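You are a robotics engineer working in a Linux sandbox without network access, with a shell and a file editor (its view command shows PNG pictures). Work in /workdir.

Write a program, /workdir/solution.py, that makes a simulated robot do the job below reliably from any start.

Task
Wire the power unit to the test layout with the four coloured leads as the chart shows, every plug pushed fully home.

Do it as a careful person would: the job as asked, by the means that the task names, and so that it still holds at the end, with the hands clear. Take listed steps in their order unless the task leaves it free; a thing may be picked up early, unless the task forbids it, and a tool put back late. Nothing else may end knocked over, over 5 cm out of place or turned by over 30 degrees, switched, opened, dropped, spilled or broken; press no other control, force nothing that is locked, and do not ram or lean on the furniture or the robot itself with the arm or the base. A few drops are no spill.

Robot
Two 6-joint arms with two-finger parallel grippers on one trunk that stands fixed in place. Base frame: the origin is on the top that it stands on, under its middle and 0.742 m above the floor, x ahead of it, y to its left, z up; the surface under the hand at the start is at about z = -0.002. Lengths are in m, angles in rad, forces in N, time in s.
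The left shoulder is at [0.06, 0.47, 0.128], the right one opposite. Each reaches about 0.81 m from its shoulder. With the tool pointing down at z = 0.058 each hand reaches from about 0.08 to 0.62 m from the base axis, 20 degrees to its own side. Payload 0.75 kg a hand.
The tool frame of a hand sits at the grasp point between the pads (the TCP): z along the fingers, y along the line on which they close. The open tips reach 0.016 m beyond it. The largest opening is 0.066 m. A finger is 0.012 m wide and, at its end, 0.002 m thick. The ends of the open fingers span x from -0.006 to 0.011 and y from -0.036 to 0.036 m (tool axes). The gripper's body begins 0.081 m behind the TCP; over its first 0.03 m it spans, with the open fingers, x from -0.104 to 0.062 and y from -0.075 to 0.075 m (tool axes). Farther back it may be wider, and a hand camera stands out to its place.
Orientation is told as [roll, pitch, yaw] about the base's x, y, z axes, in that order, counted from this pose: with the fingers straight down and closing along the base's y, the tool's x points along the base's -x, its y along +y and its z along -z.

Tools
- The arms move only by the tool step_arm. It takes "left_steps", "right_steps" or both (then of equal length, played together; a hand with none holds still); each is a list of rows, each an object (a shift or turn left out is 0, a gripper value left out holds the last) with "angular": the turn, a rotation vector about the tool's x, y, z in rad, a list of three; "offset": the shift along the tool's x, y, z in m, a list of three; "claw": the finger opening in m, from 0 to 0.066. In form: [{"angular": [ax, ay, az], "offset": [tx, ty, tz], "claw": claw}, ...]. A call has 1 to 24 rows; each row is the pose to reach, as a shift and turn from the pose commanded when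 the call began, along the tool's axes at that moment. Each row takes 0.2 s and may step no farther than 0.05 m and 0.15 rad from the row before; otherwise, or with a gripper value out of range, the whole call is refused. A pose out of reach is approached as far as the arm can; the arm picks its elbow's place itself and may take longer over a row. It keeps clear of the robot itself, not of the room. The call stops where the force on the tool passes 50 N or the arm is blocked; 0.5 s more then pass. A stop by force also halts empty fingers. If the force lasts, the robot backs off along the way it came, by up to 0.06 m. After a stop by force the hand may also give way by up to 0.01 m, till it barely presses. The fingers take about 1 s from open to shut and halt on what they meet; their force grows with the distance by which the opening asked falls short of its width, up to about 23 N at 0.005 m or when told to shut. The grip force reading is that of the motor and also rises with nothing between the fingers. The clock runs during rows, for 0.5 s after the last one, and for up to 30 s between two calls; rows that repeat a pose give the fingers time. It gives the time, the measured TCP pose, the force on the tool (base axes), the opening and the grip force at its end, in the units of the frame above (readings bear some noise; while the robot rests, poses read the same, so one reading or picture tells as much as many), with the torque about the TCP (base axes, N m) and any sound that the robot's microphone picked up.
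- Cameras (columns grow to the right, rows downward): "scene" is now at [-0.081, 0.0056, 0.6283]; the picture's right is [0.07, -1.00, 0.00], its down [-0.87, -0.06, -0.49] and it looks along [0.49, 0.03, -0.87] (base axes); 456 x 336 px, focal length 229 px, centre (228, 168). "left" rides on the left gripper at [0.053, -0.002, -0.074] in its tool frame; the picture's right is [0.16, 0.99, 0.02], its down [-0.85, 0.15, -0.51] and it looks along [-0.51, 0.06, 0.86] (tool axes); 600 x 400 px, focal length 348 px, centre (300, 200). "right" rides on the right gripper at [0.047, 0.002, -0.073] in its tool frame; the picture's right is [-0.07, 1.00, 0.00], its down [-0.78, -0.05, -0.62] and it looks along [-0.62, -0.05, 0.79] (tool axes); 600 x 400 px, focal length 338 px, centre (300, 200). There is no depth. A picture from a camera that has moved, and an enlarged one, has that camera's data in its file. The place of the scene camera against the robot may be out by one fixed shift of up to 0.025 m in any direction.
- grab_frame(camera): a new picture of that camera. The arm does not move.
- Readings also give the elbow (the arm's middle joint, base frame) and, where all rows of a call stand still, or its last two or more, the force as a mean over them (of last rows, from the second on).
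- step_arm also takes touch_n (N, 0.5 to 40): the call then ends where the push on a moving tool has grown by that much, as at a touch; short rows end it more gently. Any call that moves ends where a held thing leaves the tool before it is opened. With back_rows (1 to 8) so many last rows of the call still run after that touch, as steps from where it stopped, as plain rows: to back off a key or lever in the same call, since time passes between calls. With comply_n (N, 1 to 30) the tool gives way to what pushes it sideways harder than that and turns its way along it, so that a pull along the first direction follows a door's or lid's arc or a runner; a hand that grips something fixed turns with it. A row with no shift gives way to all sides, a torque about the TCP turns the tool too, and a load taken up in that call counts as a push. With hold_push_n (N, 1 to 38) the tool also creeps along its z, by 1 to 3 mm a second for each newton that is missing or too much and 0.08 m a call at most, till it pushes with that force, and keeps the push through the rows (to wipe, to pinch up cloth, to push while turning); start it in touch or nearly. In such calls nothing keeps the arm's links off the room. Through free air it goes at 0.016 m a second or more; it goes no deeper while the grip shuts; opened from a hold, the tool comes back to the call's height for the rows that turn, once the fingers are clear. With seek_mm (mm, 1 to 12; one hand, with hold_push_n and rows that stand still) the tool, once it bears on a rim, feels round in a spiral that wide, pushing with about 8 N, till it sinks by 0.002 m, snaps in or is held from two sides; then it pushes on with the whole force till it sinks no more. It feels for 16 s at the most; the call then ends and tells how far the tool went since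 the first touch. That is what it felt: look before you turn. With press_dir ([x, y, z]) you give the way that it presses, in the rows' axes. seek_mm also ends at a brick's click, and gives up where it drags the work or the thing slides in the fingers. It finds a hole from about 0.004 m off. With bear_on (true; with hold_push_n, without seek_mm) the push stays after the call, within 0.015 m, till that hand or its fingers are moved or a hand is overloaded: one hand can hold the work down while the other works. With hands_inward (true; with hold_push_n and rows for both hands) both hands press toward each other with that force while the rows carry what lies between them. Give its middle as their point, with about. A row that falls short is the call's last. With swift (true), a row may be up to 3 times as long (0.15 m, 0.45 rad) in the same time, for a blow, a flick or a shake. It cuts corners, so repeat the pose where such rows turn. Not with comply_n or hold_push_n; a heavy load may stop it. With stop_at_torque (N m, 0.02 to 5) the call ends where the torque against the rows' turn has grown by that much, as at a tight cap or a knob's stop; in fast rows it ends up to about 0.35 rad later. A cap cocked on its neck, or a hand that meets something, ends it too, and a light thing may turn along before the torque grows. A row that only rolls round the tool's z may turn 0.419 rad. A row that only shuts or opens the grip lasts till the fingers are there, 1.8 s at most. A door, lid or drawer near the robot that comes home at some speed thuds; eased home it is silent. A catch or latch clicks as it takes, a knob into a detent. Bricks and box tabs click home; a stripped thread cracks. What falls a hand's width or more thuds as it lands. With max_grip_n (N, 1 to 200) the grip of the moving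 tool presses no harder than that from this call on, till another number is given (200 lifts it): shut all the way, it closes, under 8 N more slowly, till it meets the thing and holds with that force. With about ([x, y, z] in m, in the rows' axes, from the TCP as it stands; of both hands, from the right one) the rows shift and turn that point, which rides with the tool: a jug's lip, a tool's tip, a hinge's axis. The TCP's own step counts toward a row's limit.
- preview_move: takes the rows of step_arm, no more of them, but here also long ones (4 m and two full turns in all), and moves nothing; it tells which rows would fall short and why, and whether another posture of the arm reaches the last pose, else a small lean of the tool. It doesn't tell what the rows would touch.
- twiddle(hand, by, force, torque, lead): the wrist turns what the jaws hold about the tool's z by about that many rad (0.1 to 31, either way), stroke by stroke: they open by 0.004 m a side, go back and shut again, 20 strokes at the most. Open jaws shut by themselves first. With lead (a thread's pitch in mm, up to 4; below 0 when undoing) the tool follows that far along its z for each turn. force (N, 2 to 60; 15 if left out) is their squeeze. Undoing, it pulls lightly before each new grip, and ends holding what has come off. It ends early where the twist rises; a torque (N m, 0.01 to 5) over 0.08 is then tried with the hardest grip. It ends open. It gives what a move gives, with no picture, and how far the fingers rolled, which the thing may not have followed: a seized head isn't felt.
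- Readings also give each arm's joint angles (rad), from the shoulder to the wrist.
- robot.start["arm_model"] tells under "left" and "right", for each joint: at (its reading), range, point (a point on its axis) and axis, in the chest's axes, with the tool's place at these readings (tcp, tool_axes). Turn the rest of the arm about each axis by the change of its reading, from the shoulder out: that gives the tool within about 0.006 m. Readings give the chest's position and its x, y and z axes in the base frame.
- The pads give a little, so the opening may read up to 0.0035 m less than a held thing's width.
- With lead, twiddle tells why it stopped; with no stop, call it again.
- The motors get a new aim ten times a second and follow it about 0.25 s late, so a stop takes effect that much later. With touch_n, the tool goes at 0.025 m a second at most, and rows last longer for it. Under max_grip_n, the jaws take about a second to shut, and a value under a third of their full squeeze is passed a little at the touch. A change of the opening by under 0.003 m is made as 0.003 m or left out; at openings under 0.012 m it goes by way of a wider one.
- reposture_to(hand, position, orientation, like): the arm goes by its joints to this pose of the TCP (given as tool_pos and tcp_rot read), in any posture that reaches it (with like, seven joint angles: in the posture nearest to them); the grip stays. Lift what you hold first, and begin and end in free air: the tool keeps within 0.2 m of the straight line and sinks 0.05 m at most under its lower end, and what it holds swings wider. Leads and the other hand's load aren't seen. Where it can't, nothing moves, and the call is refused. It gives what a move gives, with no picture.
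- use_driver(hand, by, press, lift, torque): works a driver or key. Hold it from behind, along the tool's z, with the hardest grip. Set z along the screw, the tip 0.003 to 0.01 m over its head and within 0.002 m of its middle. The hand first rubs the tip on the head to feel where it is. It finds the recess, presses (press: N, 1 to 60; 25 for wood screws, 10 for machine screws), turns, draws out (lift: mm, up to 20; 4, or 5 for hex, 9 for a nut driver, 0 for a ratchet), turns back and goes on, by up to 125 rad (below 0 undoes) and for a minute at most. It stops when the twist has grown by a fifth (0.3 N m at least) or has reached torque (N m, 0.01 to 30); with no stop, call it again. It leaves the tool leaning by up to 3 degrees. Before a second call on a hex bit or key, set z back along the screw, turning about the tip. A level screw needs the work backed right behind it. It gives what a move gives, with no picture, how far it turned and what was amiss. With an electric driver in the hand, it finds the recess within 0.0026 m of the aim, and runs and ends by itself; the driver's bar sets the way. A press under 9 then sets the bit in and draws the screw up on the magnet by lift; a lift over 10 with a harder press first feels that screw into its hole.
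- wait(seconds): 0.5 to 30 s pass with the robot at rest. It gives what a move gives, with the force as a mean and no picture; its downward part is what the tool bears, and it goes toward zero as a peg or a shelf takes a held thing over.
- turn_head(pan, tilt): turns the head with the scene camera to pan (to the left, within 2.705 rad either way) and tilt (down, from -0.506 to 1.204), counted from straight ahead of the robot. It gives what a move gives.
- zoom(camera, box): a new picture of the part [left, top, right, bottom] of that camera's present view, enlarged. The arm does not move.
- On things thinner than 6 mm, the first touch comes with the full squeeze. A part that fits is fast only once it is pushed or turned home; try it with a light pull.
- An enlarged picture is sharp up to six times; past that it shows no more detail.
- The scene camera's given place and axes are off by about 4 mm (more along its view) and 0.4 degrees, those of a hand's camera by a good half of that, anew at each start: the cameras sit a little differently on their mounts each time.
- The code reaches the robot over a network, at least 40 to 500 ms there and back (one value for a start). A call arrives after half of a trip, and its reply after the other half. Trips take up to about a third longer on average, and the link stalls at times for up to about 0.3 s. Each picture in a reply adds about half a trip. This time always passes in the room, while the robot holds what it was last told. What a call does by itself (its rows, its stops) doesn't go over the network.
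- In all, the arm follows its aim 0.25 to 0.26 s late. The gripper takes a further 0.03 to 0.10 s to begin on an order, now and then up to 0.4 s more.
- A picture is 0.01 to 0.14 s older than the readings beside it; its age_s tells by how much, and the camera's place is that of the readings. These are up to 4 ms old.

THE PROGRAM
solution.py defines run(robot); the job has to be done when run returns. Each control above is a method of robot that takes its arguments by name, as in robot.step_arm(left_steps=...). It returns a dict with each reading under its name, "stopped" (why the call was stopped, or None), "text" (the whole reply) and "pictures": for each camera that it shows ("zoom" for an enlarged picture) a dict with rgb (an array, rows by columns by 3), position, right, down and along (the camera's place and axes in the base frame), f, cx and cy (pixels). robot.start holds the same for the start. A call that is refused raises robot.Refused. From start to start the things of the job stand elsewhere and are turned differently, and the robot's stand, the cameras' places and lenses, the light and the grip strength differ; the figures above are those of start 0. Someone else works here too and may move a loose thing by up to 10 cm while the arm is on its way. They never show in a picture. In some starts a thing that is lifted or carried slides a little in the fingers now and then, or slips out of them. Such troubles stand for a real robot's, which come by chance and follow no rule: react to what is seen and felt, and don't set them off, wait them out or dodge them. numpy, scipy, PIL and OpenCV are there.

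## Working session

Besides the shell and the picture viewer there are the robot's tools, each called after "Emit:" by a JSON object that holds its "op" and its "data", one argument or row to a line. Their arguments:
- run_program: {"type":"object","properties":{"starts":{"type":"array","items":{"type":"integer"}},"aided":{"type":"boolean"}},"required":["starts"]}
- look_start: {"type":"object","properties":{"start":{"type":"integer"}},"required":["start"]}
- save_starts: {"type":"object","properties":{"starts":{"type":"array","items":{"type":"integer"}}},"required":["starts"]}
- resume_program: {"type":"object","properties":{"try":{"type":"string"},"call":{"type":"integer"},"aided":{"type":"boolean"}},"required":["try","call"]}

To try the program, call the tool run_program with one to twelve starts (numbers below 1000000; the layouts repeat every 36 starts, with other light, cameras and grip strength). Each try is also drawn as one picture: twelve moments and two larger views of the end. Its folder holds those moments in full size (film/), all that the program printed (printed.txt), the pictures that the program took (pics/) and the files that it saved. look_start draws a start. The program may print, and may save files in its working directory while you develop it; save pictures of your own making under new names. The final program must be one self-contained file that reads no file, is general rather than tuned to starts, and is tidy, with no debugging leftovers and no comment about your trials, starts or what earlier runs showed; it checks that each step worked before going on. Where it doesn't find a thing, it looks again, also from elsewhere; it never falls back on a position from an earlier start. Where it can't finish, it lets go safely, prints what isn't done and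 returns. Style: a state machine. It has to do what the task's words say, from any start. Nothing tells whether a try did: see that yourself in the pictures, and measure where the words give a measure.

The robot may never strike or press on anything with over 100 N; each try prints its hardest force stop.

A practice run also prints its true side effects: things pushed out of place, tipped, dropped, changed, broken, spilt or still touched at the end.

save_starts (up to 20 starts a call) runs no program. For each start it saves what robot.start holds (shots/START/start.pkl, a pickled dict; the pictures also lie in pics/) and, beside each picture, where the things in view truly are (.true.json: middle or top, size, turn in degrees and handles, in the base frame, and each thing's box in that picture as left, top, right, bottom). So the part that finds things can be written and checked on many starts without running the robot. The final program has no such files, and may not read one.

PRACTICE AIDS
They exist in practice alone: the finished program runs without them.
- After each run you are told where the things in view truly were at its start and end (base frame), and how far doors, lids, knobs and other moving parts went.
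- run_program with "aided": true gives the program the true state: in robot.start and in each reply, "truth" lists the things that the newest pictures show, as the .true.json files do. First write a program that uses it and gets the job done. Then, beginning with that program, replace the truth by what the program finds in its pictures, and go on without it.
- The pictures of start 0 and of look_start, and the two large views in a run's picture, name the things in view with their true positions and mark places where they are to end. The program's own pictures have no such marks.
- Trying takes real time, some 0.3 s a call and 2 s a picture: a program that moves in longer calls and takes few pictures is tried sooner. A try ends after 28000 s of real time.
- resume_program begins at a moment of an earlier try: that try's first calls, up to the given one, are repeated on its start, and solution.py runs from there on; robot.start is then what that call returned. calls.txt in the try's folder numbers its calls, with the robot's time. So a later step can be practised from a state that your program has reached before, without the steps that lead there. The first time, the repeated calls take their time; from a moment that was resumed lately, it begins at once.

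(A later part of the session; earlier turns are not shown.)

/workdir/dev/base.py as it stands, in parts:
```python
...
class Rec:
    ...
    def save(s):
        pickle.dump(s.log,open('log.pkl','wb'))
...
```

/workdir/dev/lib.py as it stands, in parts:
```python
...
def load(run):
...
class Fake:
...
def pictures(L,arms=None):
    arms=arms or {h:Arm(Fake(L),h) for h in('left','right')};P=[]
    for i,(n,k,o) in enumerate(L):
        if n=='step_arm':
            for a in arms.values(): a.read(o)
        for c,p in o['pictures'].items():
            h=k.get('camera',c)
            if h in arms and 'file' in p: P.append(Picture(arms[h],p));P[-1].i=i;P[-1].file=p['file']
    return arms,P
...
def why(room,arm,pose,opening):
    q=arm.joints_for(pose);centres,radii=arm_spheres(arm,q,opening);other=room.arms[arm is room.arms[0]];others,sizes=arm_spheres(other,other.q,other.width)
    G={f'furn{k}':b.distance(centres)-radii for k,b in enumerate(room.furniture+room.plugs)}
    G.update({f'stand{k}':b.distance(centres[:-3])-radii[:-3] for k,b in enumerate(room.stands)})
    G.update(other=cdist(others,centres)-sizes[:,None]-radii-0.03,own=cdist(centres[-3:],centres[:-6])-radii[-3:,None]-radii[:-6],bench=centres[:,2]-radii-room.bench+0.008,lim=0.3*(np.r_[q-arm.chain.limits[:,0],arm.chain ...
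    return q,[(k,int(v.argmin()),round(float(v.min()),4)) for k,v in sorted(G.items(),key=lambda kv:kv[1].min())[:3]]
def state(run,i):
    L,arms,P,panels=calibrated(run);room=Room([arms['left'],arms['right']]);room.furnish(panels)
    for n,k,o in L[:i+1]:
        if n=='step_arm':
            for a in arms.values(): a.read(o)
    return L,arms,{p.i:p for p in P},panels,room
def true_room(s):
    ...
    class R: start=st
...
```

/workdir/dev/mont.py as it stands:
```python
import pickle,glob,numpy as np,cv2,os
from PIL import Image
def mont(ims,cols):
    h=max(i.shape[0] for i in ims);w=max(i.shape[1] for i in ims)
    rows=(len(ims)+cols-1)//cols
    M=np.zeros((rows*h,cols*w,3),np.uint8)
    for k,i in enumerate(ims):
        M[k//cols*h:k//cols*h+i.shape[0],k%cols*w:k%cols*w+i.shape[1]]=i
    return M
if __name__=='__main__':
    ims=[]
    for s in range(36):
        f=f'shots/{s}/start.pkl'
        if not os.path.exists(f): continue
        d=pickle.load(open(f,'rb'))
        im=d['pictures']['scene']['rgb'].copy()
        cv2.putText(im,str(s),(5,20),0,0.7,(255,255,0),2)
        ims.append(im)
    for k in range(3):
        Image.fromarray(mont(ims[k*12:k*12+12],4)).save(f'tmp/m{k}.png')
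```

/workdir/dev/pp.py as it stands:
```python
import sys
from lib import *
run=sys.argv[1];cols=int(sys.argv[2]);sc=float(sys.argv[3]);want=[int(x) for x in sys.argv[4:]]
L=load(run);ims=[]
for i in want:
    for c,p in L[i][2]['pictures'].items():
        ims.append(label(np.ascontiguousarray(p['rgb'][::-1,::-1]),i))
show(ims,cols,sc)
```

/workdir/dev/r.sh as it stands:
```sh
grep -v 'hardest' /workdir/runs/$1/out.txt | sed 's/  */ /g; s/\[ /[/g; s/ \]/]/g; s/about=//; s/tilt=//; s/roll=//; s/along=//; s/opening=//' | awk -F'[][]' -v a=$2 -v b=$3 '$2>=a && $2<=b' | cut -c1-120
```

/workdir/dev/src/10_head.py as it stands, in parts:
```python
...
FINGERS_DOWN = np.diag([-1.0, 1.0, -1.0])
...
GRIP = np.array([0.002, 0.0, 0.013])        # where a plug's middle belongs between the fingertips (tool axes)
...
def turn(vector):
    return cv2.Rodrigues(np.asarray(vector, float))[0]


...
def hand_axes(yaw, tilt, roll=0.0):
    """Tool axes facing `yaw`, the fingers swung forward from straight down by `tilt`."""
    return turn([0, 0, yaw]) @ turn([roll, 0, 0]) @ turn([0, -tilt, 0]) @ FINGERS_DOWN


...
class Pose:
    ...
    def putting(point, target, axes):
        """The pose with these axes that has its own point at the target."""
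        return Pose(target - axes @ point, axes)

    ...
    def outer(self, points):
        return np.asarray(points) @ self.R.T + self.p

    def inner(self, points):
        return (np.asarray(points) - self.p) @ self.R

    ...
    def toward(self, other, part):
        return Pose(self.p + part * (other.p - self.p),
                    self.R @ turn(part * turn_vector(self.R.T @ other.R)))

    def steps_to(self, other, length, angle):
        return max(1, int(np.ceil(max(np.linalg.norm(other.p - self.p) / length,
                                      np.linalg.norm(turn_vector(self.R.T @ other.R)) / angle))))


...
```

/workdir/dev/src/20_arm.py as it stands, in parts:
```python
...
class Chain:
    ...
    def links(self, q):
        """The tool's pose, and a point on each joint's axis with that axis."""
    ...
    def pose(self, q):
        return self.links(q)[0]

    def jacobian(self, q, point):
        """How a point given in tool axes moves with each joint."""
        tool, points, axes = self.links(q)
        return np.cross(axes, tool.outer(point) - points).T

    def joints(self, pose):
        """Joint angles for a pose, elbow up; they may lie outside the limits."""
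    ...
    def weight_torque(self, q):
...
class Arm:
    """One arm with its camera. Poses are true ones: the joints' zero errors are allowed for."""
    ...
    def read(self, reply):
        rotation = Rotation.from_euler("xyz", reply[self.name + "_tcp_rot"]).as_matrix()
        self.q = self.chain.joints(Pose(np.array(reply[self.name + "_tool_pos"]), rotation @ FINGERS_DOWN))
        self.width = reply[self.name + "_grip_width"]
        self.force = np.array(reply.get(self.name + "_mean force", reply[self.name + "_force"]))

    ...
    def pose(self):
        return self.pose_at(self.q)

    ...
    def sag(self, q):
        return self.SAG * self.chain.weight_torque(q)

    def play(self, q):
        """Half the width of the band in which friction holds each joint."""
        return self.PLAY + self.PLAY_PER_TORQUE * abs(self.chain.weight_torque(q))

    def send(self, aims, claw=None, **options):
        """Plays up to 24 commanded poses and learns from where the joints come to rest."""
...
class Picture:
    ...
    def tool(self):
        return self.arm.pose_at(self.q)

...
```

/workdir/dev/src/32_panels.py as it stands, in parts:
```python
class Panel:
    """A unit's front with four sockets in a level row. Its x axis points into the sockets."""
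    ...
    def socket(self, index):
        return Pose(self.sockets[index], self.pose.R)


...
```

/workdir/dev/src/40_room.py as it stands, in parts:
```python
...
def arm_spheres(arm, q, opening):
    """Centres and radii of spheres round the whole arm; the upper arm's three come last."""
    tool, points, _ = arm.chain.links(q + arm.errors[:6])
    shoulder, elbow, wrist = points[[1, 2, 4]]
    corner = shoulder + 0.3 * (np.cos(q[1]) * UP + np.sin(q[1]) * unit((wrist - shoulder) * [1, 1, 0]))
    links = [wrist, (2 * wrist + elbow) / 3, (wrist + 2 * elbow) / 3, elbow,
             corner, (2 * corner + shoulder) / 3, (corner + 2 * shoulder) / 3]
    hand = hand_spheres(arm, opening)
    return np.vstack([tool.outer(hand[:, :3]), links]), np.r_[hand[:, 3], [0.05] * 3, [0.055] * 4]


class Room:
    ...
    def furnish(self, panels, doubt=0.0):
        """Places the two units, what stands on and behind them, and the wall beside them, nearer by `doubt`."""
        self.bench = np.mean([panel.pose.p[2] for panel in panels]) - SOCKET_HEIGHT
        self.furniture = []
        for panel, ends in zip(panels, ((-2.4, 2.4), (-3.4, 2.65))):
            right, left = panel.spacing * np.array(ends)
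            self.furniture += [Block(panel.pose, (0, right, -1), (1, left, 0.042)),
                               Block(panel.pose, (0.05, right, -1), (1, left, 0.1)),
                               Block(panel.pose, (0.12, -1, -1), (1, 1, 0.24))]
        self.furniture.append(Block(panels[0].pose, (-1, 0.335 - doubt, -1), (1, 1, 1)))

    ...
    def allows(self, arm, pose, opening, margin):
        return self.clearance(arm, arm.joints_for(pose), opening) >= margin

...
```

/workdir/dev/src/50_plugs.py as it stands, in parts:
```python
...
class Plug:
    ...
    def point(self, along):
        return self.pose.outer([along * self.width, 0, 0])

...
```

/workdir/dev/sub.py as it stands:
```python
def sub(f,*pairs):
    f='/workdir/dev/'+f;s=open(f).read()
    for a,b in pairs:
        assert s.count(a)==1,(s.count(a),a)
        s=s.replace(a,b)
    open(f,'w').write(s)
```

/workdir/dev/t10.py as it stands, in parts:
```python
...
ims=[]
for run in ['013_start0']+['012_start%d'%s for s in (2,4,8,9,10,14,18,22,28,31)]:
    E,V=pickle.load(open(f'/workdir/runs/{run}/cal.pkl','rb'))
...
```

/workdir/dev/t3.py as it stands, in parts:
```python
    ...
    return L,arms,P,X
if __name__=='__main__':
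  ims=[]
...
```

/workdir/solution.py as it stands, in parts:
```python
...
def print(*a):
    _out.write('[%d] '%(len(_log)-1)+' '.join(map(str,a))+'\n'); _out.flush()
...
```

```bash
cd /workdir/dev; python3 - <<'E'
from lib import *
for s in (0,1,17,35):
    arms,panels,room=true_room(s);a=arms[0];so=panels[0].socket(0)
    print(s,panels[0].values,'wall from shoulder',0.349-panels[0].pose.inner([0.06,0.47,0])[1])
    for t in (.25,.38):
      for d in([-0.016,0,0],[-0.055,0,0.04]):
        print(t,*why(room,a,Pose.putting(GRIP,so.outer(d),hand_axes(so.yaw,t)),0.012))
L,arms,P,panels,room=state('013_start0',35);a=arms['left']
c,r=arm_spheres(a,a.q,.06);print(0.349-panels[0].pose.inner(c[-4:])[:,1], a.chain.points, a.chain.tool.p)
D=[]
for n,k,o in L:
    if n=='step_arm' and 'left_steps' in k:
        a.read(o);c,r=arm_spheres(a,a.q,.06);D.append((0.349-panels[0].pose.inner(c[-3])[1],*a.q[:3]))
D=np.array(sorted(D));print(D[:12])
E
python3 - <<'E'
from PIL import Image
a=Image.open('/workdir/runs/014_start0/pics/002_scene.png').crop((130,100,330,300)).resize((600,600),Image.LANCZOS)
b=Image.open('/workdir/runs/014_start0/pics/010_scene.png').crop((0,136,200,336)).resize((600,600),Image.LANCZOS)
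m=Image.new('RGB',(1200,600));m.paste(a,(0,0));m.paste(b,(600,0));m.point(lambda v:min(255,int(255*(v/255)**0.6))).save('/workdir/tmp/m.png')
E
```

```text
0 [0.3512 0.2618 0.031  0.0698 0.053 ] wall from shoulder 0.12099614096246336
0.25 [ 0.5478 -0.1021  2.3798 -0.231   0.6724  0.7842] [('furn0', 11, 0.0056), ('furn1', 24, 0.0109), ('furn6', 30, 0.0343)]
0.25 [ 0.6478 -0.2975  2.4097 -0.217   0.8517  0.8456] [('furn6', 30, -0.0058), ('furn0', 6, 0.0481), ('furn1', 24, 0.0662)]
0.38 [ 0.6126 -0.144   2.4629 -0.4479  0.5688  1.0306] [('furn0', 7, 0.0095), ('furn6', 30, 0.0248), ('furn1', 24, 0.0257)]
0.38 [ 0.7316 -0.3477  2.4848 -0.3904  0.773   1.0503] [('furn6', 30, -0.0214), ('furn0', 3, 0.0487), ('bench', 0, 0.0773)]
1 [0.3152 0.2848 0.023  0.0698 0.053 ] wall from shoulder 0.1464513471732278
0.25 [ 0.5422 -0.2147  2.5341 -0.2423  0.631   0.7938] [('furn0', 11, 0.0054), ('furn1', 24, 0.0108), ('bench', 0, 0.0378)]
0.25 [ 0.6647 -0.4373  2.5525 -0.2213  0.8521  0.8654] [('furn6', 30, -0.0077), ('furn0', 7, 0.0479), ('furn1', 24, 0.0661)]
0.38 [ 0.6208 -0.2589  2.6142 -0.4771  0.539   1.0717] [('furn0', 7, 0.0093), ('furn1', 24, 0.0256), ('furn6', 30, 0.0285)]
0.38 [ 0.7721 -0.4924  2.6226 -0.3979  0.7928  1.0915] [('furn6', 30, -0.0283), ('furn0', 3, 0.0485), ('stand1', 25, 0.0567)]
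17 [0.355  0.2833 0.024  0.192  0.053 ] wall from shoulder 0.10943962927657352
0.25 [ 0.5155 -0.1146  2.4252 -0.2655  0.6572  0.9031] [('furn0', 10, 0.0056), ('furn1', 24, 0.0109), ('furn6', 30, 0.0182)]
0.25 [ 0.6318 -0.3096  2.448  -0.2439  0.8471  0.9705] [('furn6', 30, -0.0266), ('furn0', 6, 0.0481), ('furn1', 24, 0.0662)]
0.38 [ 0.591  -0.1501  2.5021 -0.5027  0.5728  1.178 ] [('furn6', 30, 0.0088), ('furn0', 6, 0.0094), ('furn1', 24, 0.0257)]
0.38 [ 0.728  -0.3514  2.516  -0.4286  0.7875  1.1951] [('furn6', 30, -0.0417), ('furn0', 2, 0.0487), ('bench', 1, 0.0774)]
35 [0.3427 0.2743 0.026  0.1571 0.053 ] wall from shoulder 0.11146382463736104
0.25 [ 0.5583 -0.1369  2.4404 -0.2649  0.6656  0.9095] [('furn0', 11, 0.0056), ('furn1', 24, 0.0108), ('furn6', 30, 0.0156)]
0.25 [ 0.6786 -0.3326  2.4594 -0.2435  0.8607  0.9799] [('furn6', 30, -0.0302), ('furn0', 7, 0.0481), ('furn1', 24, 0.0662)]
0.38 [ 0.6363 -0.173   2.5165 -0.499   0.5838  1.1827] [('furn6', 30, 0.0056), ('furn0', 7, 0.0095), ('furn1', 24, 0.0257)]
0.38 [ 0.7783 -0.3746  2.5263 -0.4261  0.8046  1.204 ] [('furn6', 30, -0.0459), ('furn0', 3, 0.0487), ('bench', 0, 0.0773)]
[0.0749 0.0615 0.0848 0.1081] [[0.06   0.47   0.08  ]
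 [0.06   0.47   0.128 ]
 [0.1195 0.4701 0.428 ]
 [0.1195 0.47   0.6281]
 [0.1195 0.47   0.728 ]
 [0.1195 0.4701 0.8327]] [0.1195 0.47   0.9278]
[[ 0.0488  0.7475 -0.3809  2.5538]
 [ 0.0604  0.2454 -0.8144  2.4305]
 [ 0.0612  0.3762 -0.5526  2.5035]
 [ 0.0615  0.2413 -0.8109  2.4292]
 [ 0.0714  1.7264 -0.2071  1.9444]
 [ 0.0717  0.802  -0.2589  2.1564]
 [ 0.0722  0.6102 -0.3124  2.4159]
 [ 0.0723  0.6075 -0.313   2.4179]
 [ 0.0742  1.136  -0.2042  2.2252]
 [ 0.0761  0.776  -0.2451  2.3873]
 [ 0.0774  1.6615 -0.1835  1.9181]
 [ 0.0815  0.7658 -0.2227  2.4018]]
```

View /workdir/tmp/m.png

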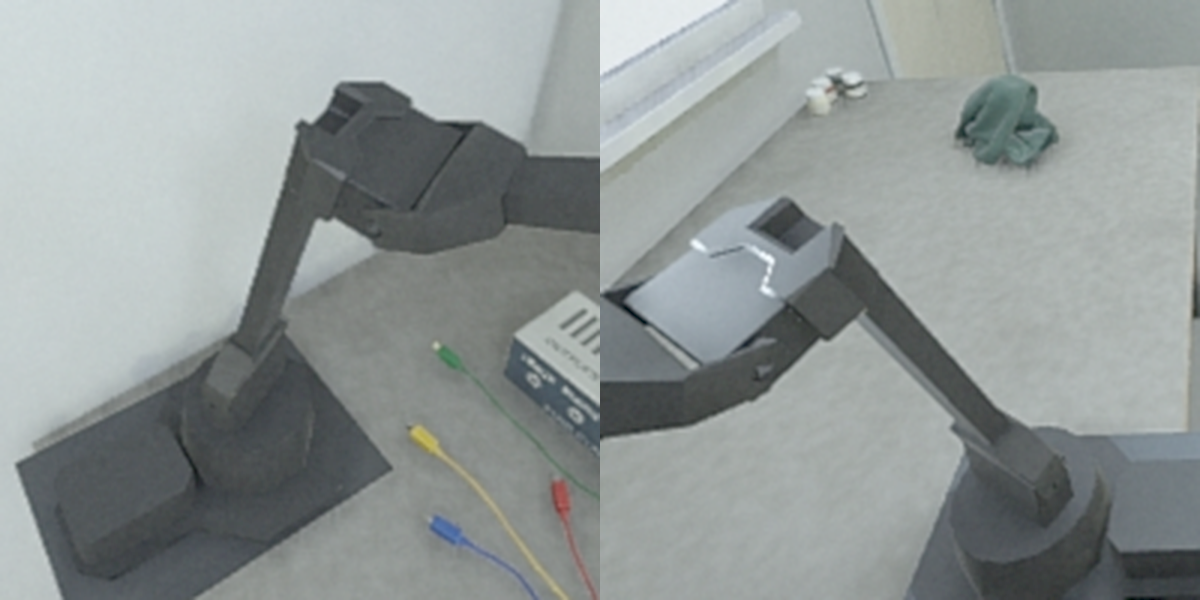

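```bash
cd /workdir/dev; python3 - <<'E'
from sub import sub
sub('src/40_room.py',("[0.05] * 3, [0.055] * 4]","[0.05, 0.05, 0.05, 0.06, 0.03, 0.04, 0.04]]"),("0.335 - doubt","0.333 - doubt"))
E
python3 - <<'E'
from lib import *
import glob
for s in range(36):
    if s==3: continue
    arms,panels,room=true_room(s);out=[]
    for f in sorted(glob.glob(f'/workdir/runs/01[2-9]_start{s}/cal.pkl'))[-1:]:
        panels=[Panel(v) for v in pickle.load(open(f,'rb'))[1]];room.furnish(panels)
    for a,p in zip(arms,panels):
        for k in range(4):
          for b in (a,arms[a is arms[0]]):
            so=p.socket(k)
            ok=[t for t in np.arange(.1,.91,.05) if all(room.allows(b,Pose.putting(GRIP,so.outer(d),hand_axes(so.yaw,t)),0.012,0.001) for d in([-0.016,0,0],[-0.04,0,0.0],[-0.04,0,0.03]))]
            if not ok or ok[0]>.26 or ok[-1]<.55 or b is not a: out.append((b.name,k,np.round(ok[:1]+ok[-1:],2),so.p[:2].round(2)))
            else: break
    if out: print(s,*[' '.join(map(str,o)) for o in out])
E
```

```text
11 right 0 [0.3 0.9] [0.39 0.07] left 0 [0.2 0.9] [0.39 0.07]
18 right 0 [0.45 0.9 ] [0.37 0.09] left 0 [0.2 0.9] [0.37 0.09]
24 left 0 [0.2  0.45] [0.41 0.41] right 0 [] [0.41 0.41] right 0 [0.35 0.9 ] [0.37 0.07] left 0 [0.2 0.9] [0.37 0.07]
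26 left 0 [0.2  0.45] [0.39 0.46] right 0 [] [0.39 0.46] right 0 [] [0.4  0.11] left 0 [0.2 0.9] [0.4  0.11]
27 left 0 [0.2 0.5] [0.33 0.47] right 0 [] [0.33 0.47] right 0 [0.9 0.9] [0.34 0.12] left 0 [0.2 0.9] [0.34 0.12]
31 left 0 [0.2 0.5] [0.36 0.44] right 0 [] [0.36 0.44] right 0 [0.5 0.9] [0.37 0.1 ] left 0 [0.2 0.9] [0.37 0.1 ]
33 right 0 [0.35 0.9 ] [0.38 0.08] left 0 [0.2 0.9] [0.38 0.08]
35 left 0 [0.2 0.3] [0.33 0.35] right 0 [] [0.33 0.35]
```

```bash
cd /workdir/dev; sh r.sh 015_start14 688 752 | grep -v -e '== ' -e spot | cut -c1-100; python3 - <<'E'
from lib import *
L=load('015_start14');print([(i,n[0]) for i,(n,k,o) in enumerate(L) if 670<i<746 and o['pictures']])
E
```

```text
[689] seen red [318.1 127.4 -1.] ypr [87.2 0.7 -0.1] w 13.07 m 1.00
[691] seen red [317.9 127.9 -1.1] ypr [87.2 0.8 0.4] w 13.08 m 1.00
[691] both red [317.7 126.9 -0.] ypr [86.8 2.1 0.] w 13.07 m 1.00 bench -0.0072
[692] settle [-0.3 1. -1.6] [0. -3. -1.]
[693] settle [0.6 -0.5 0.1] [1. -3. -1.]
[694] settle [0. 0.4 -0.3] [0. -1. 1.]
[695] settle [0.3 -0.7 -0.8] [0. -0. 1.]
[696] settle [0.2 -0.8 0.9] [-2. 2. 1.]
[697] shut 0.0133 [-0.66 2.35 0.89]
[699] held red [0.3 0.3 -2.] ypr [-0.4 26. 2.4] w 13.13 m 0.79
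[703] held red [0. 0.4 -1.5] ypr [0.5 24.7 5.5] w 13.13 m 0.76
[703] hole 0.4 [-0. 1. -0.3]
[705] held red [0.6 0.3 -2.5] ypr [0.7 23.7 6.9] w 13.13 m 0.76
[705] hole 0.91 [0. 0.2 -1.]
[706] settle [-0.7 -0.7 -1.2] [-1. -0. 1.]
[707] settle [-0. -1.2 -0.] [-2. 0. 0.]
[708] settle [0.2 -0.4 -0.1] [-2. 1. 0.]
[709] settle [0.3 0.6 0.7] [-2. -0. 1.]
[710] settle [0.8 0.4 0.4] [-0. 0. -2.]
[711] settle [1.2 0.5 0.7] [-4. 1. 1.]
[712] push (2, 0.001) [2. -0.1 -0.8] [-8. 1. 3.] 
[713] push (4, 0.001) [2.4 -0. -1.1] [-14. 1. 9.] 
[714] push (6, 0.001) [2.5 -0.1 -1.3] [-18. 1. 10.] 
[715] push (8, 0.001) [2.6 -0.2 -1.4] [-20. 0. 9.] 
[716] push (10, 0.001) [2.6 -0. -1.6] [-20. -0. 9.] 
[717] push (12, 0.001) [2.7 -0. -1.6] [-24. 1. 9.] 
[718] push (12, 0.004) [2.8 -0.2 -2.5] [-29. 2. 12.] 
[719] push (12, 0.007) [3.7 0.1 -4.1] [-34. 3. 16.] 
[720] push (12, 0.01) [4. 0.2 -5.5] [-38. 3. 18.] 
[721] push (12, 0.013) [4.9 0.2 -8.] [-40. 3. 18.] 
[722] push (12, 0.016) [6. 0.1 -9.7] [-44. 4. 21.] 
[723] !! stopped in row 2 (left hand): the force on the tool passed its limit at 50 N (the readings 
[723] push_home: left arm stopped in row 2 (left hand): the force on the tool passed its limit at 50
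[726] settle [-4.3 -0.6 0.4] [-2. -0. -5.]
[740] option red Grasp(0, 0.38, 0, -0.006, 0.027)
[744] seen red [374.4 393.3 7.6] ypr [0. -1.8 2.3] w 14.61 m 0.90
[746] seen red [379.4 394.6 15.5] ypr [0.7 -3.8 13.1] w 14.63 m 0.63
[746] option red None
[746] drag [0.3354 0.3982 0.0089] [0.256 0.1007 0.0347]
[750] settle [0.4 -0.4 -2.2] [-1. -0. 1.]
[751] shut 0.0022 [-1.03 0. 2.43]
[(676, 'g'), (677, 'z'), (679, 'g'), (680, 'z'), (682, 'g'), (684, 'g'), (686, 'g'), (689, 'z'), (691, 'z'), (699, 'z'), (703, 'z'), (705, 'z'), (730, 'g'), (732, 'g'), (733, 'z'), (735, 'g'), (737, 'g'), (738, 'z'), (740, 'g'), (744, 'z')]
```

```bash
cd /workdir/dev; python3 pp.py 015_start14 4 0.66 691 699 703 705 733 744 746 368; python3 - <<'E'
from PIL import Image
Image.open('/workdir/tmp/m.png').point(lambda v:min(255,int(255*(v/255)**0.6))).save('/workdir/tmp/m.png')
from lib import *
L=load('015_start14')
for i in list(range(696,706))+[712,718,722]:
    n,k,o=L[i]
    if n=='step_arm': print(i,o['t'],o['left_grip_width'],o['left_grasp_force'])
E
sh r.sh 015_start14 366 392 | grep -v -e '== ' -e spot | cut -c1-100
```

```text
696 1059.6 0.0266 0.6
697 1060.9 0.0133 21.0
698 1062.8 0.0133 21.5
700 1067.8 0.013 21.0
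701 1069.5 0.013 21.0
702 1071.2 0.013 21.0
704 1073.6 0.013 20.8
712 1082.0 0.0122 21.0
718 1089.6 0.0122 21.0
722 1094.7 0.0119 21.1
[366] shut 0.0133 [1.4 -0.65 -0.06]
[368] held green [-0.2 0.4 -1.3] ypr [-0.4 26.8 2.4] w 13.09 m 0.72
[371] held green [-1.2 0.5 1.1] ypr [1.4 28.8 4.9] w 13.09 m 0.68
[371] hole 0.74 [-0. 0.1 0.3]
[373] held green [0.4 0.4 -1.8] ypr [1.4 25.2 7.3] w 13.09 m 0.72
[373] hole 0.83 [0. 0.2 0.4]
[375] held green [1.1 0.4 -3.2] ypr [1. 23.5 8.6] w 13.09 m 0.79
[375] hole 0.94 [-0. 0.1 0.]
[376] settle [-0.3 -1.8 0.7] [-2. 0. 0.]
[377] settle [-0.1 0.6 -0.6] [-2. 1. 0.]
[378] settle [-0.2 0.7 -0.4] [1. -1. 0.]
[379] settle [1.7 -1. 1.8] [-1. 1. -0.]
[380] settle [0.3 -0.2 -0.1] [-2. 0. -0.]
[381] settle [-0.2 -0.3 -0.5] [-2. 1. 0.]
[382] push (2, 0.001) [2.5 0.2 0.5] [-3. -1. -1.] 
[383] push (4, 0.001) [3.8 0.7 0.7] [-4. -1. -1.] 
[384] push (6, 0.001) [5.2 0.5 0.5] [-6. -0. -1.] 
[385] push (8, 0.001) [8.9 0.7 0.9] [-7. -0. -2.] snap
[386] push (10, 0.001) [10.1 0.9 0.9] [-16. 2. 5.] snap
[388] held green [1.2 0.3 -5.] ypr [1.1 21.9 7.9] w 13.09 m 0.75
[388] PUSHED 0 True [1.7 0.3 -0.5] 0.0
[390] settle [-1.2 -0.7 0.2] [-0. 0. -2.]
[392] seat green [-0.5 -0.3 -0.] 0.99
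```

View /workdir/tmp/m.png

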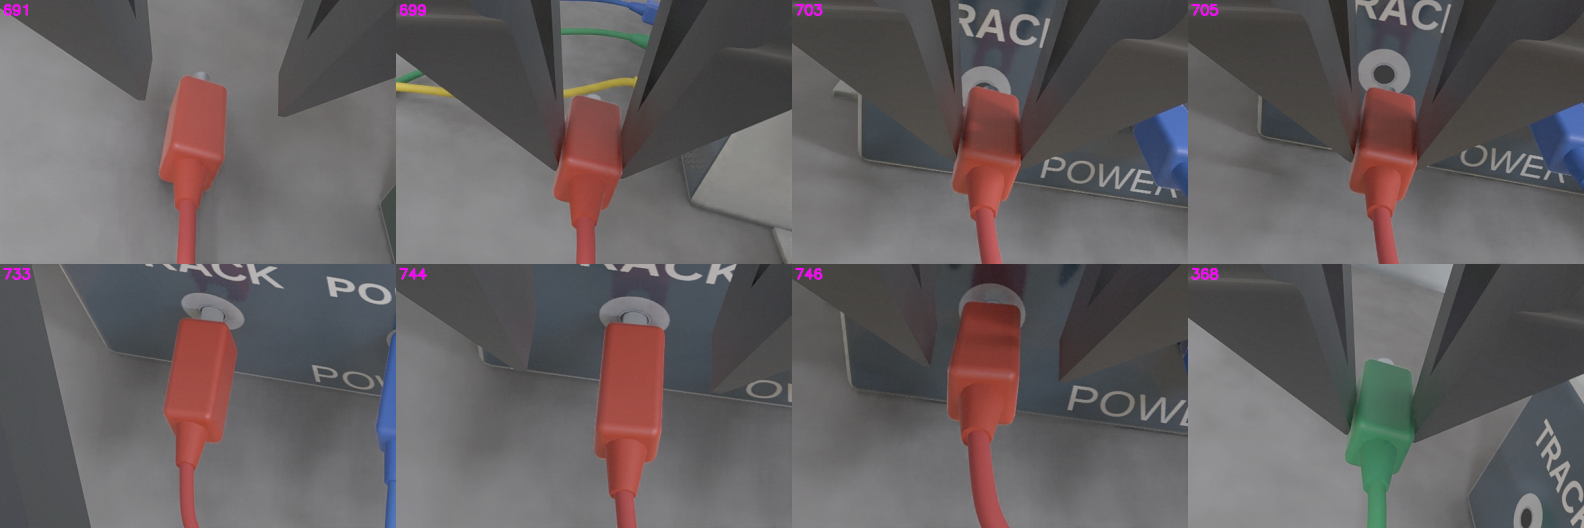

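```bash
cd /workdir/dev; cat > t11.py <<'E'
from lib import *
def replay(run):
    L=load(run);arms={h:Arm(Fake(L),h) for h in('left','right')};D=[]
    for i,(n,k,o) in enumerate(L):
        if n!='step_arm': continue
        h='left' if 'left_steps' in k else 'right';a=arms[h];r=k[h+'_steps'][-1]
        a.aim=a.aim@Pose(np.array(r['offset']),turn(r['angular']));a.read(o)
        if o['stopped']: a.aim=a.chain.pose(a.q);continue
        tool,pts,ax=a.chain.links(a.q)
        tau=a.chain.jacobian(a.q,np.zeros(3)).T@a.force+ax@np.array(o[h+'_torque'])
        D.append((h,i,a.q.copy(),a.q-a.chain.joints(a.aim),tau,a.chain.weight_torque(a.q)))
    return D
if __name__=='__main__':
  for run in sys.argv[1:]:
    D=replay(run)
    for h in('left','right'):
        e=np.array([d[3] for d in D if d[0]==h]);t=np.array([d[4] for d in D if d[0]==h]);g=np.array([d[5] for d in D if d[0]==h])
        out=[]
        for j in range(6):
            A=np.c_[e[:,j],g[:,j],np.ones(len(e))];c=np.linalg.lstsq(A,t[:,j],rcond=None)[0]
            out.append('%5.1f %4.1f %5.1f (%.2f/%.2f)'%(1e3/c[0],-1e3*c[1]/c[0],-1e3*c[2]/c[0],(t[:,j]-A@c).std(),t[:,j].std()))
        print(run[4:],h[0],' |'.join(out))
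E
python3 t11.py 015_start14 015_start9 015_start28; python3 - <<'E'
from t11 import *
for d in replay('015_start14'):
    if 708<=d[1]<=722: print(d[1],(d[3]*1e3).round(1),d[4].round(2))
print(d[2])
E
```

```text
start14 l  22.6 -0.0   5.5 (0.59/0.90) | 49.2  2.5   1.1 (0.69/0.72) | 17.6  1.3  -5.2 (1.30/1.60) |106.4 -5.3  -2.7 (0.31/0.33) | 53.5 -57.2  -4.5 (0.73/0.87) |1124.7 -0.0   0.7 (0.04/0.04)
start14 r  15.3 -0.0   1.9 (0.46/1.42) |164.8  1.1   7.2 (0.56/0.56) | 17.1  0.8   4.7 (0.63/0.81) | 18.6  9.7  -0.9 (0.26/0.52) | 31.1 -2.5  -4.4 (0.42/0.45) |624.5 -0.0  -0.8 (0.03/0.03)
start9 l  17.5 -0.0   0.3 (0.38/0.86) | 32.4 -0.5  14.5 (0.50/0.56) |  7.6  6.6 -11.6 (0.64/1.45) | 22.3 10.5  -2.2 (0.23/0.40) | 11.9  3.6  -3.1 (0.42/0.73) |406.7 -0.0  -1.4 (0.03/0.03)
start9 r  14.9 -0.0   1.4 (0.39/1.61) | 90.8 -1.8  23.3 (0.48/0.50) | 10.9  3.8  -4.7 (0.64/1.03) | 16.6  8.1  -0.9 (0.24/0.62) | 19.3 -13.0  -3.8 (0.49/0.60) |301.6 -0.0  -0.2 (0.03/0.04)
start28 l  15.8 -0.0   1.6 (0.33/1.12) | 31.9  3.4  -0.3 (0.68/0.75) |  8.2  2.9   0.3 (0.77/1.57) | 20.4  7.2  -1.0 (0.21/0.45) | 11.7 -2.2  -3.4 (0.52/0.89) |382.8 -0.0  -3.0 (0.03/0.04)
start28 r  15.8 -0.0   0.8 (0.36/1.35) | 46.4  0.5  12.4 (0.52/0.55) |  8.9  4.9  -8.3 (0.94/1.47) | 17.8  7.4  -1.9 (0.24/0.61) | 12.8 -0.8  -2.9 (0.53/0.86) |651.7 -0.0  -8.7 (0.03/0.04)
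708 [ 16.8 -10.3  11.7 -31.3  33.8  29.6] [-0.05  0.11  0.79  0.02  0.4   0.02]
709 [ 28.2  -8.2  12.5 -40.4  31.7  50.4] [ 0.15 -0.05  0.39  0.03  0.21  0.  ]
710 [ 28.5   3.2  13.1 -34.8  28.9  41.8] [-0.02  0.59  0.64  0.02  0.17  0.02]
711 [ 32.4  -8.2  14.1 -40.7  37.1  49.8] [-0.14  0.19  1.36  0.01  0.7   0.04]
712 [ 29.8  -4.7  14.9 -31.3  42.   36.6] [ 0.18 -0.38  2.08  0.06  1.1   0.03]
713 [ 33.1  -7.   21.9 -34.1  46.7  43.1] [ 0.6  -1.33  3.02  0.14  1.87  0.02]
714 [ 35.3  -6.5  26.4 -34.8  49.4  40.9] [ 0.96 -1.41  4.13  0.2   2.46 -0.01]
715 [ 37.4  -5.1  29.3 -34.4  53.7  39.6] [ 1.25 -1.09  5.08  0.23  2.79 -0.02]
716 [ 44.   -3.7  32.7 -55.6  57.4  64.3] [ 1.43 -0.87  5.32  0.33  2.96  0.01]
717 [ 44.1  -2.9  36.4 -48.5  60.1  55.5] [ 1.06 -0.62  6.77  0.28  3.57  0.05]
718 [ 41.7  -7.4  42.5 -31.8  64.3  32. ] [ 1.25 -0.95  8.15  0.3   4.41  0.06]
719 [ 43.8  -9.   50.1 -38.1  61.7  40.1] [ 1.21 -2.02  8.48  0.31  4.74  0.08]
720 [ 44.7 -12.7  55.8 -34.7  69.6  37.8] [ 1.29 -2.06  9.84  0.34  5.49  0.1 ]
721 [ 45.2  -9.9  60.3 -31.4  71.4  35.1] [ 1.59 -1.9  10.63  0.33  5.91  0.03]
722 [ 46.1 -11.1  65.3 -28.   76.5  31.7] [ 1.44 -2.22 11.8   0.32  6.69  0.07]
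[ 0.4051 -0.0735  1.5685  0.0896  1.803   0.4226]
```

```bash
cd /workdir/dev; python3 - <<'E'
from lib import *
L=load('015_start14')
for i in (535,723): print(L[i][2]['stopped'])
E
cat src/10_head.py src/20_arm.py > ../solution.py; cat >> ../solution.py <<'E'
def run(robot):
    a=Arm(robot,'right')
    r=robot.preview_move(right_steps=[{'offset':[0,0,0.0]}]); print(r['text'][-300:])
    def sync():
        q=a.q-a.sag(a.q); aim=a.chain.pose(q); q0=a.q
        r=robot.reposture_to(hand='right',position=aim.p.tolist(),orientation=Rotation.from_matrix(aim.R@FINGERS_DOWN).as_euler('xyz').tolist(),like=np.insert(q,2,0).tolist())
        a.read(r); a.aim=aim; print(r['t'],r['stopped'],(a.q-q0)*1e3, r['text'].split('\n')[-3:])
    sync()
    rng=np.random.default_rng(0)
    for k in range(14):
        pose=Pose(np.array([0.25,-0.15,0.17])+rng.uniform(-1,1,3)*[0.04,0.15,0.03],hand_axes(rng.uniform(-1.2,1),rng.uniform(0,.4)))
        q=a.chain.joints(pose); aim=a.chain.pose(q-a.sag(q)); n=a.aim.steps_to(aim,.03,.12)
        o={} if k<4 else {'touch_n':[9,9,9,6,6,6,4,4,2,1][k-4]}
        try: a.send([a.aim.toward(aim,(j+1)/n) for j in range(n)]+[aim]*2,**o)
        except Setback as e: print(e); sync()
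        print(o,n,((a.q-a.chain.joints(a.aim)-a.sag(a.q))*1e3).round(1),(a.play(a.q)*1e3).round(1),a.force)
E
cat wrap.txt >> ../solution.py
```

```text
stopped in row 12 (left hand): the force on the tool passed its limit at 54 N (the readings are from after the stop); the commanded pose is now the measured one
stopped in row 2 (left hand): the force on the tool passed its limit at 50 N (the readings are from after the stop); the commanded pose is now the measured one
```

Emit:
{"op": "run_program", "data": {
  "starts": [14],
  "aided": true
}}

```text
start 14: the program ran to its end; ended at 64 s after 18 calls; force stops 0; side effects: none; picture: runs/016_start14/film.png
truly, at the start (base frame, m): red lead middle [0.327, -0.002, -0.006]; red plug middle [0.358, 0.298, -0.002], turned 1.0 degrees; red plug middle [0.298, -0.301, -0.002], turned 169.0 degrees; blue lead middle [0.121, 0.028, -0.006]; blue plug middle [0.121, 0.301, -0.002], turned 48.0 degrees; blue plug middle [0.151, -0.261, -0.002], turned 83.0 degrees; green lead middle [0.306, 0.123, -0.006]; green plug middle [0.347, 0.421, -0.002], turned -1.0 degrees; green plug middle [0.267, -0.175, -0.002], turned 168.0 degrees; yellow lead middle [0.186, 0.137, -0.006]; yellow plug middle [0.214, 0.407, -0.002], turned 44.0 degrees; yellow plug middle [0.208, -0.137, -0.002], turned 155.0 degrees; test layout chart middle [0.6, 0.076, 0.128], turned -94.0 degrees; grey model paint pot middle [0.595, -0.184, 0.015], turned 107.0 degrees
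truly, at the end (base frame, m): red lead middle [0.327, -0.002, -0.006]; red plug middle [0.358, 0.298, -0.002], turned 1.0 degrees; red plug middle [0.298, -0.301, -0.002], turned 169.0 degrees; blue lead middle [0.121, 0.028, -0.006]; blue plug middle [0.121, 0.301, -0.002], turned 48.0 degrees; blue plug middle [0.151, -0.261, -0.002], turned 83.0 degrees; green lead middle [0.306, 0.123, -0.006]; green plug middle [0.347, 0.421, -0.002], turned -1.0 degrees; green plug middle [0.267, -0.175, -0.002], turned 168.0 degrees; yellow lead middle [0.186, 0.137, -0.006]; yellow plug middle [0.214, 0.407, -0.002], turned 44.0 degrees; yellow plug middle [0.208, -0.137, -0.002], turned 155.0 degrees; test layout chart middle [0.6, 0.076, 0.128], turned -94.0 degrees; grey model paint pot middle [0.595, -0.184, 0.015], turned 107.0 degrees; blue model paint pot middle [0.594, -0.286, 0.015], turned 56.0 degrees; yellow model paint pot middle [0.573, -0.365, 0.015], turned -80.0 degrees
```

```bash
cd /workdir; cat runs/016_start14/out.txt | sed 's/  */ /g' | cut -c1-260; cut -c1-50 runs/016_start14/calls.txt | tr '\n' ';' | sed 's/step_arm[^;]*//g' | cut -c1-700
```

```text
[1] every row is in reach
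[2] 1.0 None [-0.1722 0.1616 1.576 -3.0554 -0.8935 -1.5505] ['chest position: [0.0, 0.0001, 0.1279]', 'chest axes: [[1.0, 0.0, 0.0], [0.0, 1.0, 0.0], [0.0, 0.0, 1.0]]', 'head pan, tilt: [0.15, 1.077]']
[3] {} 11 [ 0. 12. -14.4 -1.1 0.2 -6.7] [4. 8.1 6.3 2.5 1.9 4. ] [ 0.77 1.83 -0.07]
[4] {} 10 [-8.8 -8.9 3.3 0.2 3.3 3.9] [4. 9.1 6.9 2.5 1.7 4. ] [-0.43 -1.68 -0.74]
[5] {} 10 [11.4 16.6 -7.9 -2. -9.8 6.6] [4. 6.3 6.6 2.5 1.7 4. ] [1.39 1.47 0.26]
[6] {} 9 [ -4.2 -21.7 15.8 -3.4 0.7 11.1] [ 4. 11.2 6.7 2.5 1.6 4. ] [-0.73 -2.24 -0.8 ]
[7] {'touch_n': 9} 8 [ 2.8 7.5 -6.6 2.2 -3.4 3.1] [4. 4.6 6.9 2.5 1.8 4. ] [0.27 1.81 0.75]
[8] {'touch_n': 9} 9 [ -7.6 -11. -1.2 0.8 11.7 2.8] [ 4. 11.7 7. 2.5 1.8 4. ] [-0.88 -2.85 -0.9 ]
[9] {'touch_n': 9} 7 [ 4. 12.9 -8.2 -4.3 -3.1 11.7] [4. 7.5 6.8 2.5 1.8 4. ] [0.7 2.14 0.2 ]
[10] {'touch_n': 6} 4 [-6.1 -7.1 3.4 -3.7 2.6 2.7] [4. 7.7 6.9 2.5 1.8 4. ] [-0.77 -1.61 -0.91]
[11] {'touch_n': 6} 11 [ 6.5 -2.7 -8.8 3. -3.5 -7.3] [4. 7.4 6.7 2.5 1.5 4. ] [0.23 0.9 0.5 ]
[12] {'touch_n': 6} 5 [ 6.1 -4.3 0.4 2.2 1.1 -5.1] [4. 7.8 6.5 2.5 1.8 4. ] [-1.21 -1.41 -0.81]
[13] {'touch_n': 4} 2 [ 4.1 9.7 2.5 -0.4 2.8 -2.3] [4. 7.5 6.6 2.5 1.6 4. ] [ 0. 0.69 -0.86]
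[14] {'touch_n': 4} 4 [-0.5 -7.2 1.5 -5.3 6.1 9.5] [4. 7.8 6.7 2.5 1.5 4. ] [-0.93 -1.5 -0.75]
[15] !! stopped in row 2 (right hand): the force on the tool changed by as much as was asked; the commanded pose now lies on the row's line, as far along as the tool got
[15] right arm stopped in row 2 (right hand): the force on the tool changed by as much as was asked; the commanded pose now lies on the row's line, as far along as the tool got
[16] 61.6 None [ 0.2405 0.3065 -0.6535 -1.9957 0.6609 0.5335] ['chest position: [0.0, 0.0001, 0.1279]', 'chest axes: [[1.0, 0.0, 0.0], [0.0, 1.0, 0.0], [0.0, 0.0, 1.0]]', 'head pan, tilt: [0.15, 1.077]']
[16] {'touch_n': 2} 7 [ 0.5 0.7 -0.7 -2. 0.2 0.8] [4. 7.8 6.7 2.5 1.5 4. ] [ 0.2 -0.1 -0.7]
[17] !! stopped in row 1 (right hand): the force on the tool changed by as much as was asked; the commanded pose now lies on the row's line, as far along as the tool got
[17] right arm stopped in row 1 (right hand): the force on the tool changed by as much as was asked; the commanded pose now lies on the row's line, as far along as the tool got
[18] 63.7 None [ 0.2355 -1.1323 0.9864 -0.7128 2.2737 0.3399] ['chest position: [0.0, 0.0001, 0.1279]', 'chest axes: [[1.0, 0.0, 0.0], [0.0, 1.0, 0.0], [0.0, 0.0, 1.0]]', 'head pan, tilt: [0.15, 1.077]']
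[18] {'touch_n': 1} 3 [ 0.5 -0.7 1. -0.7 1.9 0.6] [4. 7.8 6.7 2.5 1.5 4. ] [-0.8 -0.2 -0.1]
[18] cpu 0.549294824
1 0.1 s preview_move;2 1.0 s reposture_to;3 4.3 s ;4 7.3 s ;5 10.4 s ;6 13.3 s ;7 23.2 s ;8 34.8 s ;9 43.5 s ;10 47.1 s ;11 50.5 s ;12 53.1 s ;13 55.0 s ;14 59.3 s ;15 60.7 s ;16 61.6 s reposture_to;17 62.9 s ;18 63.7 s reposture_to;
```

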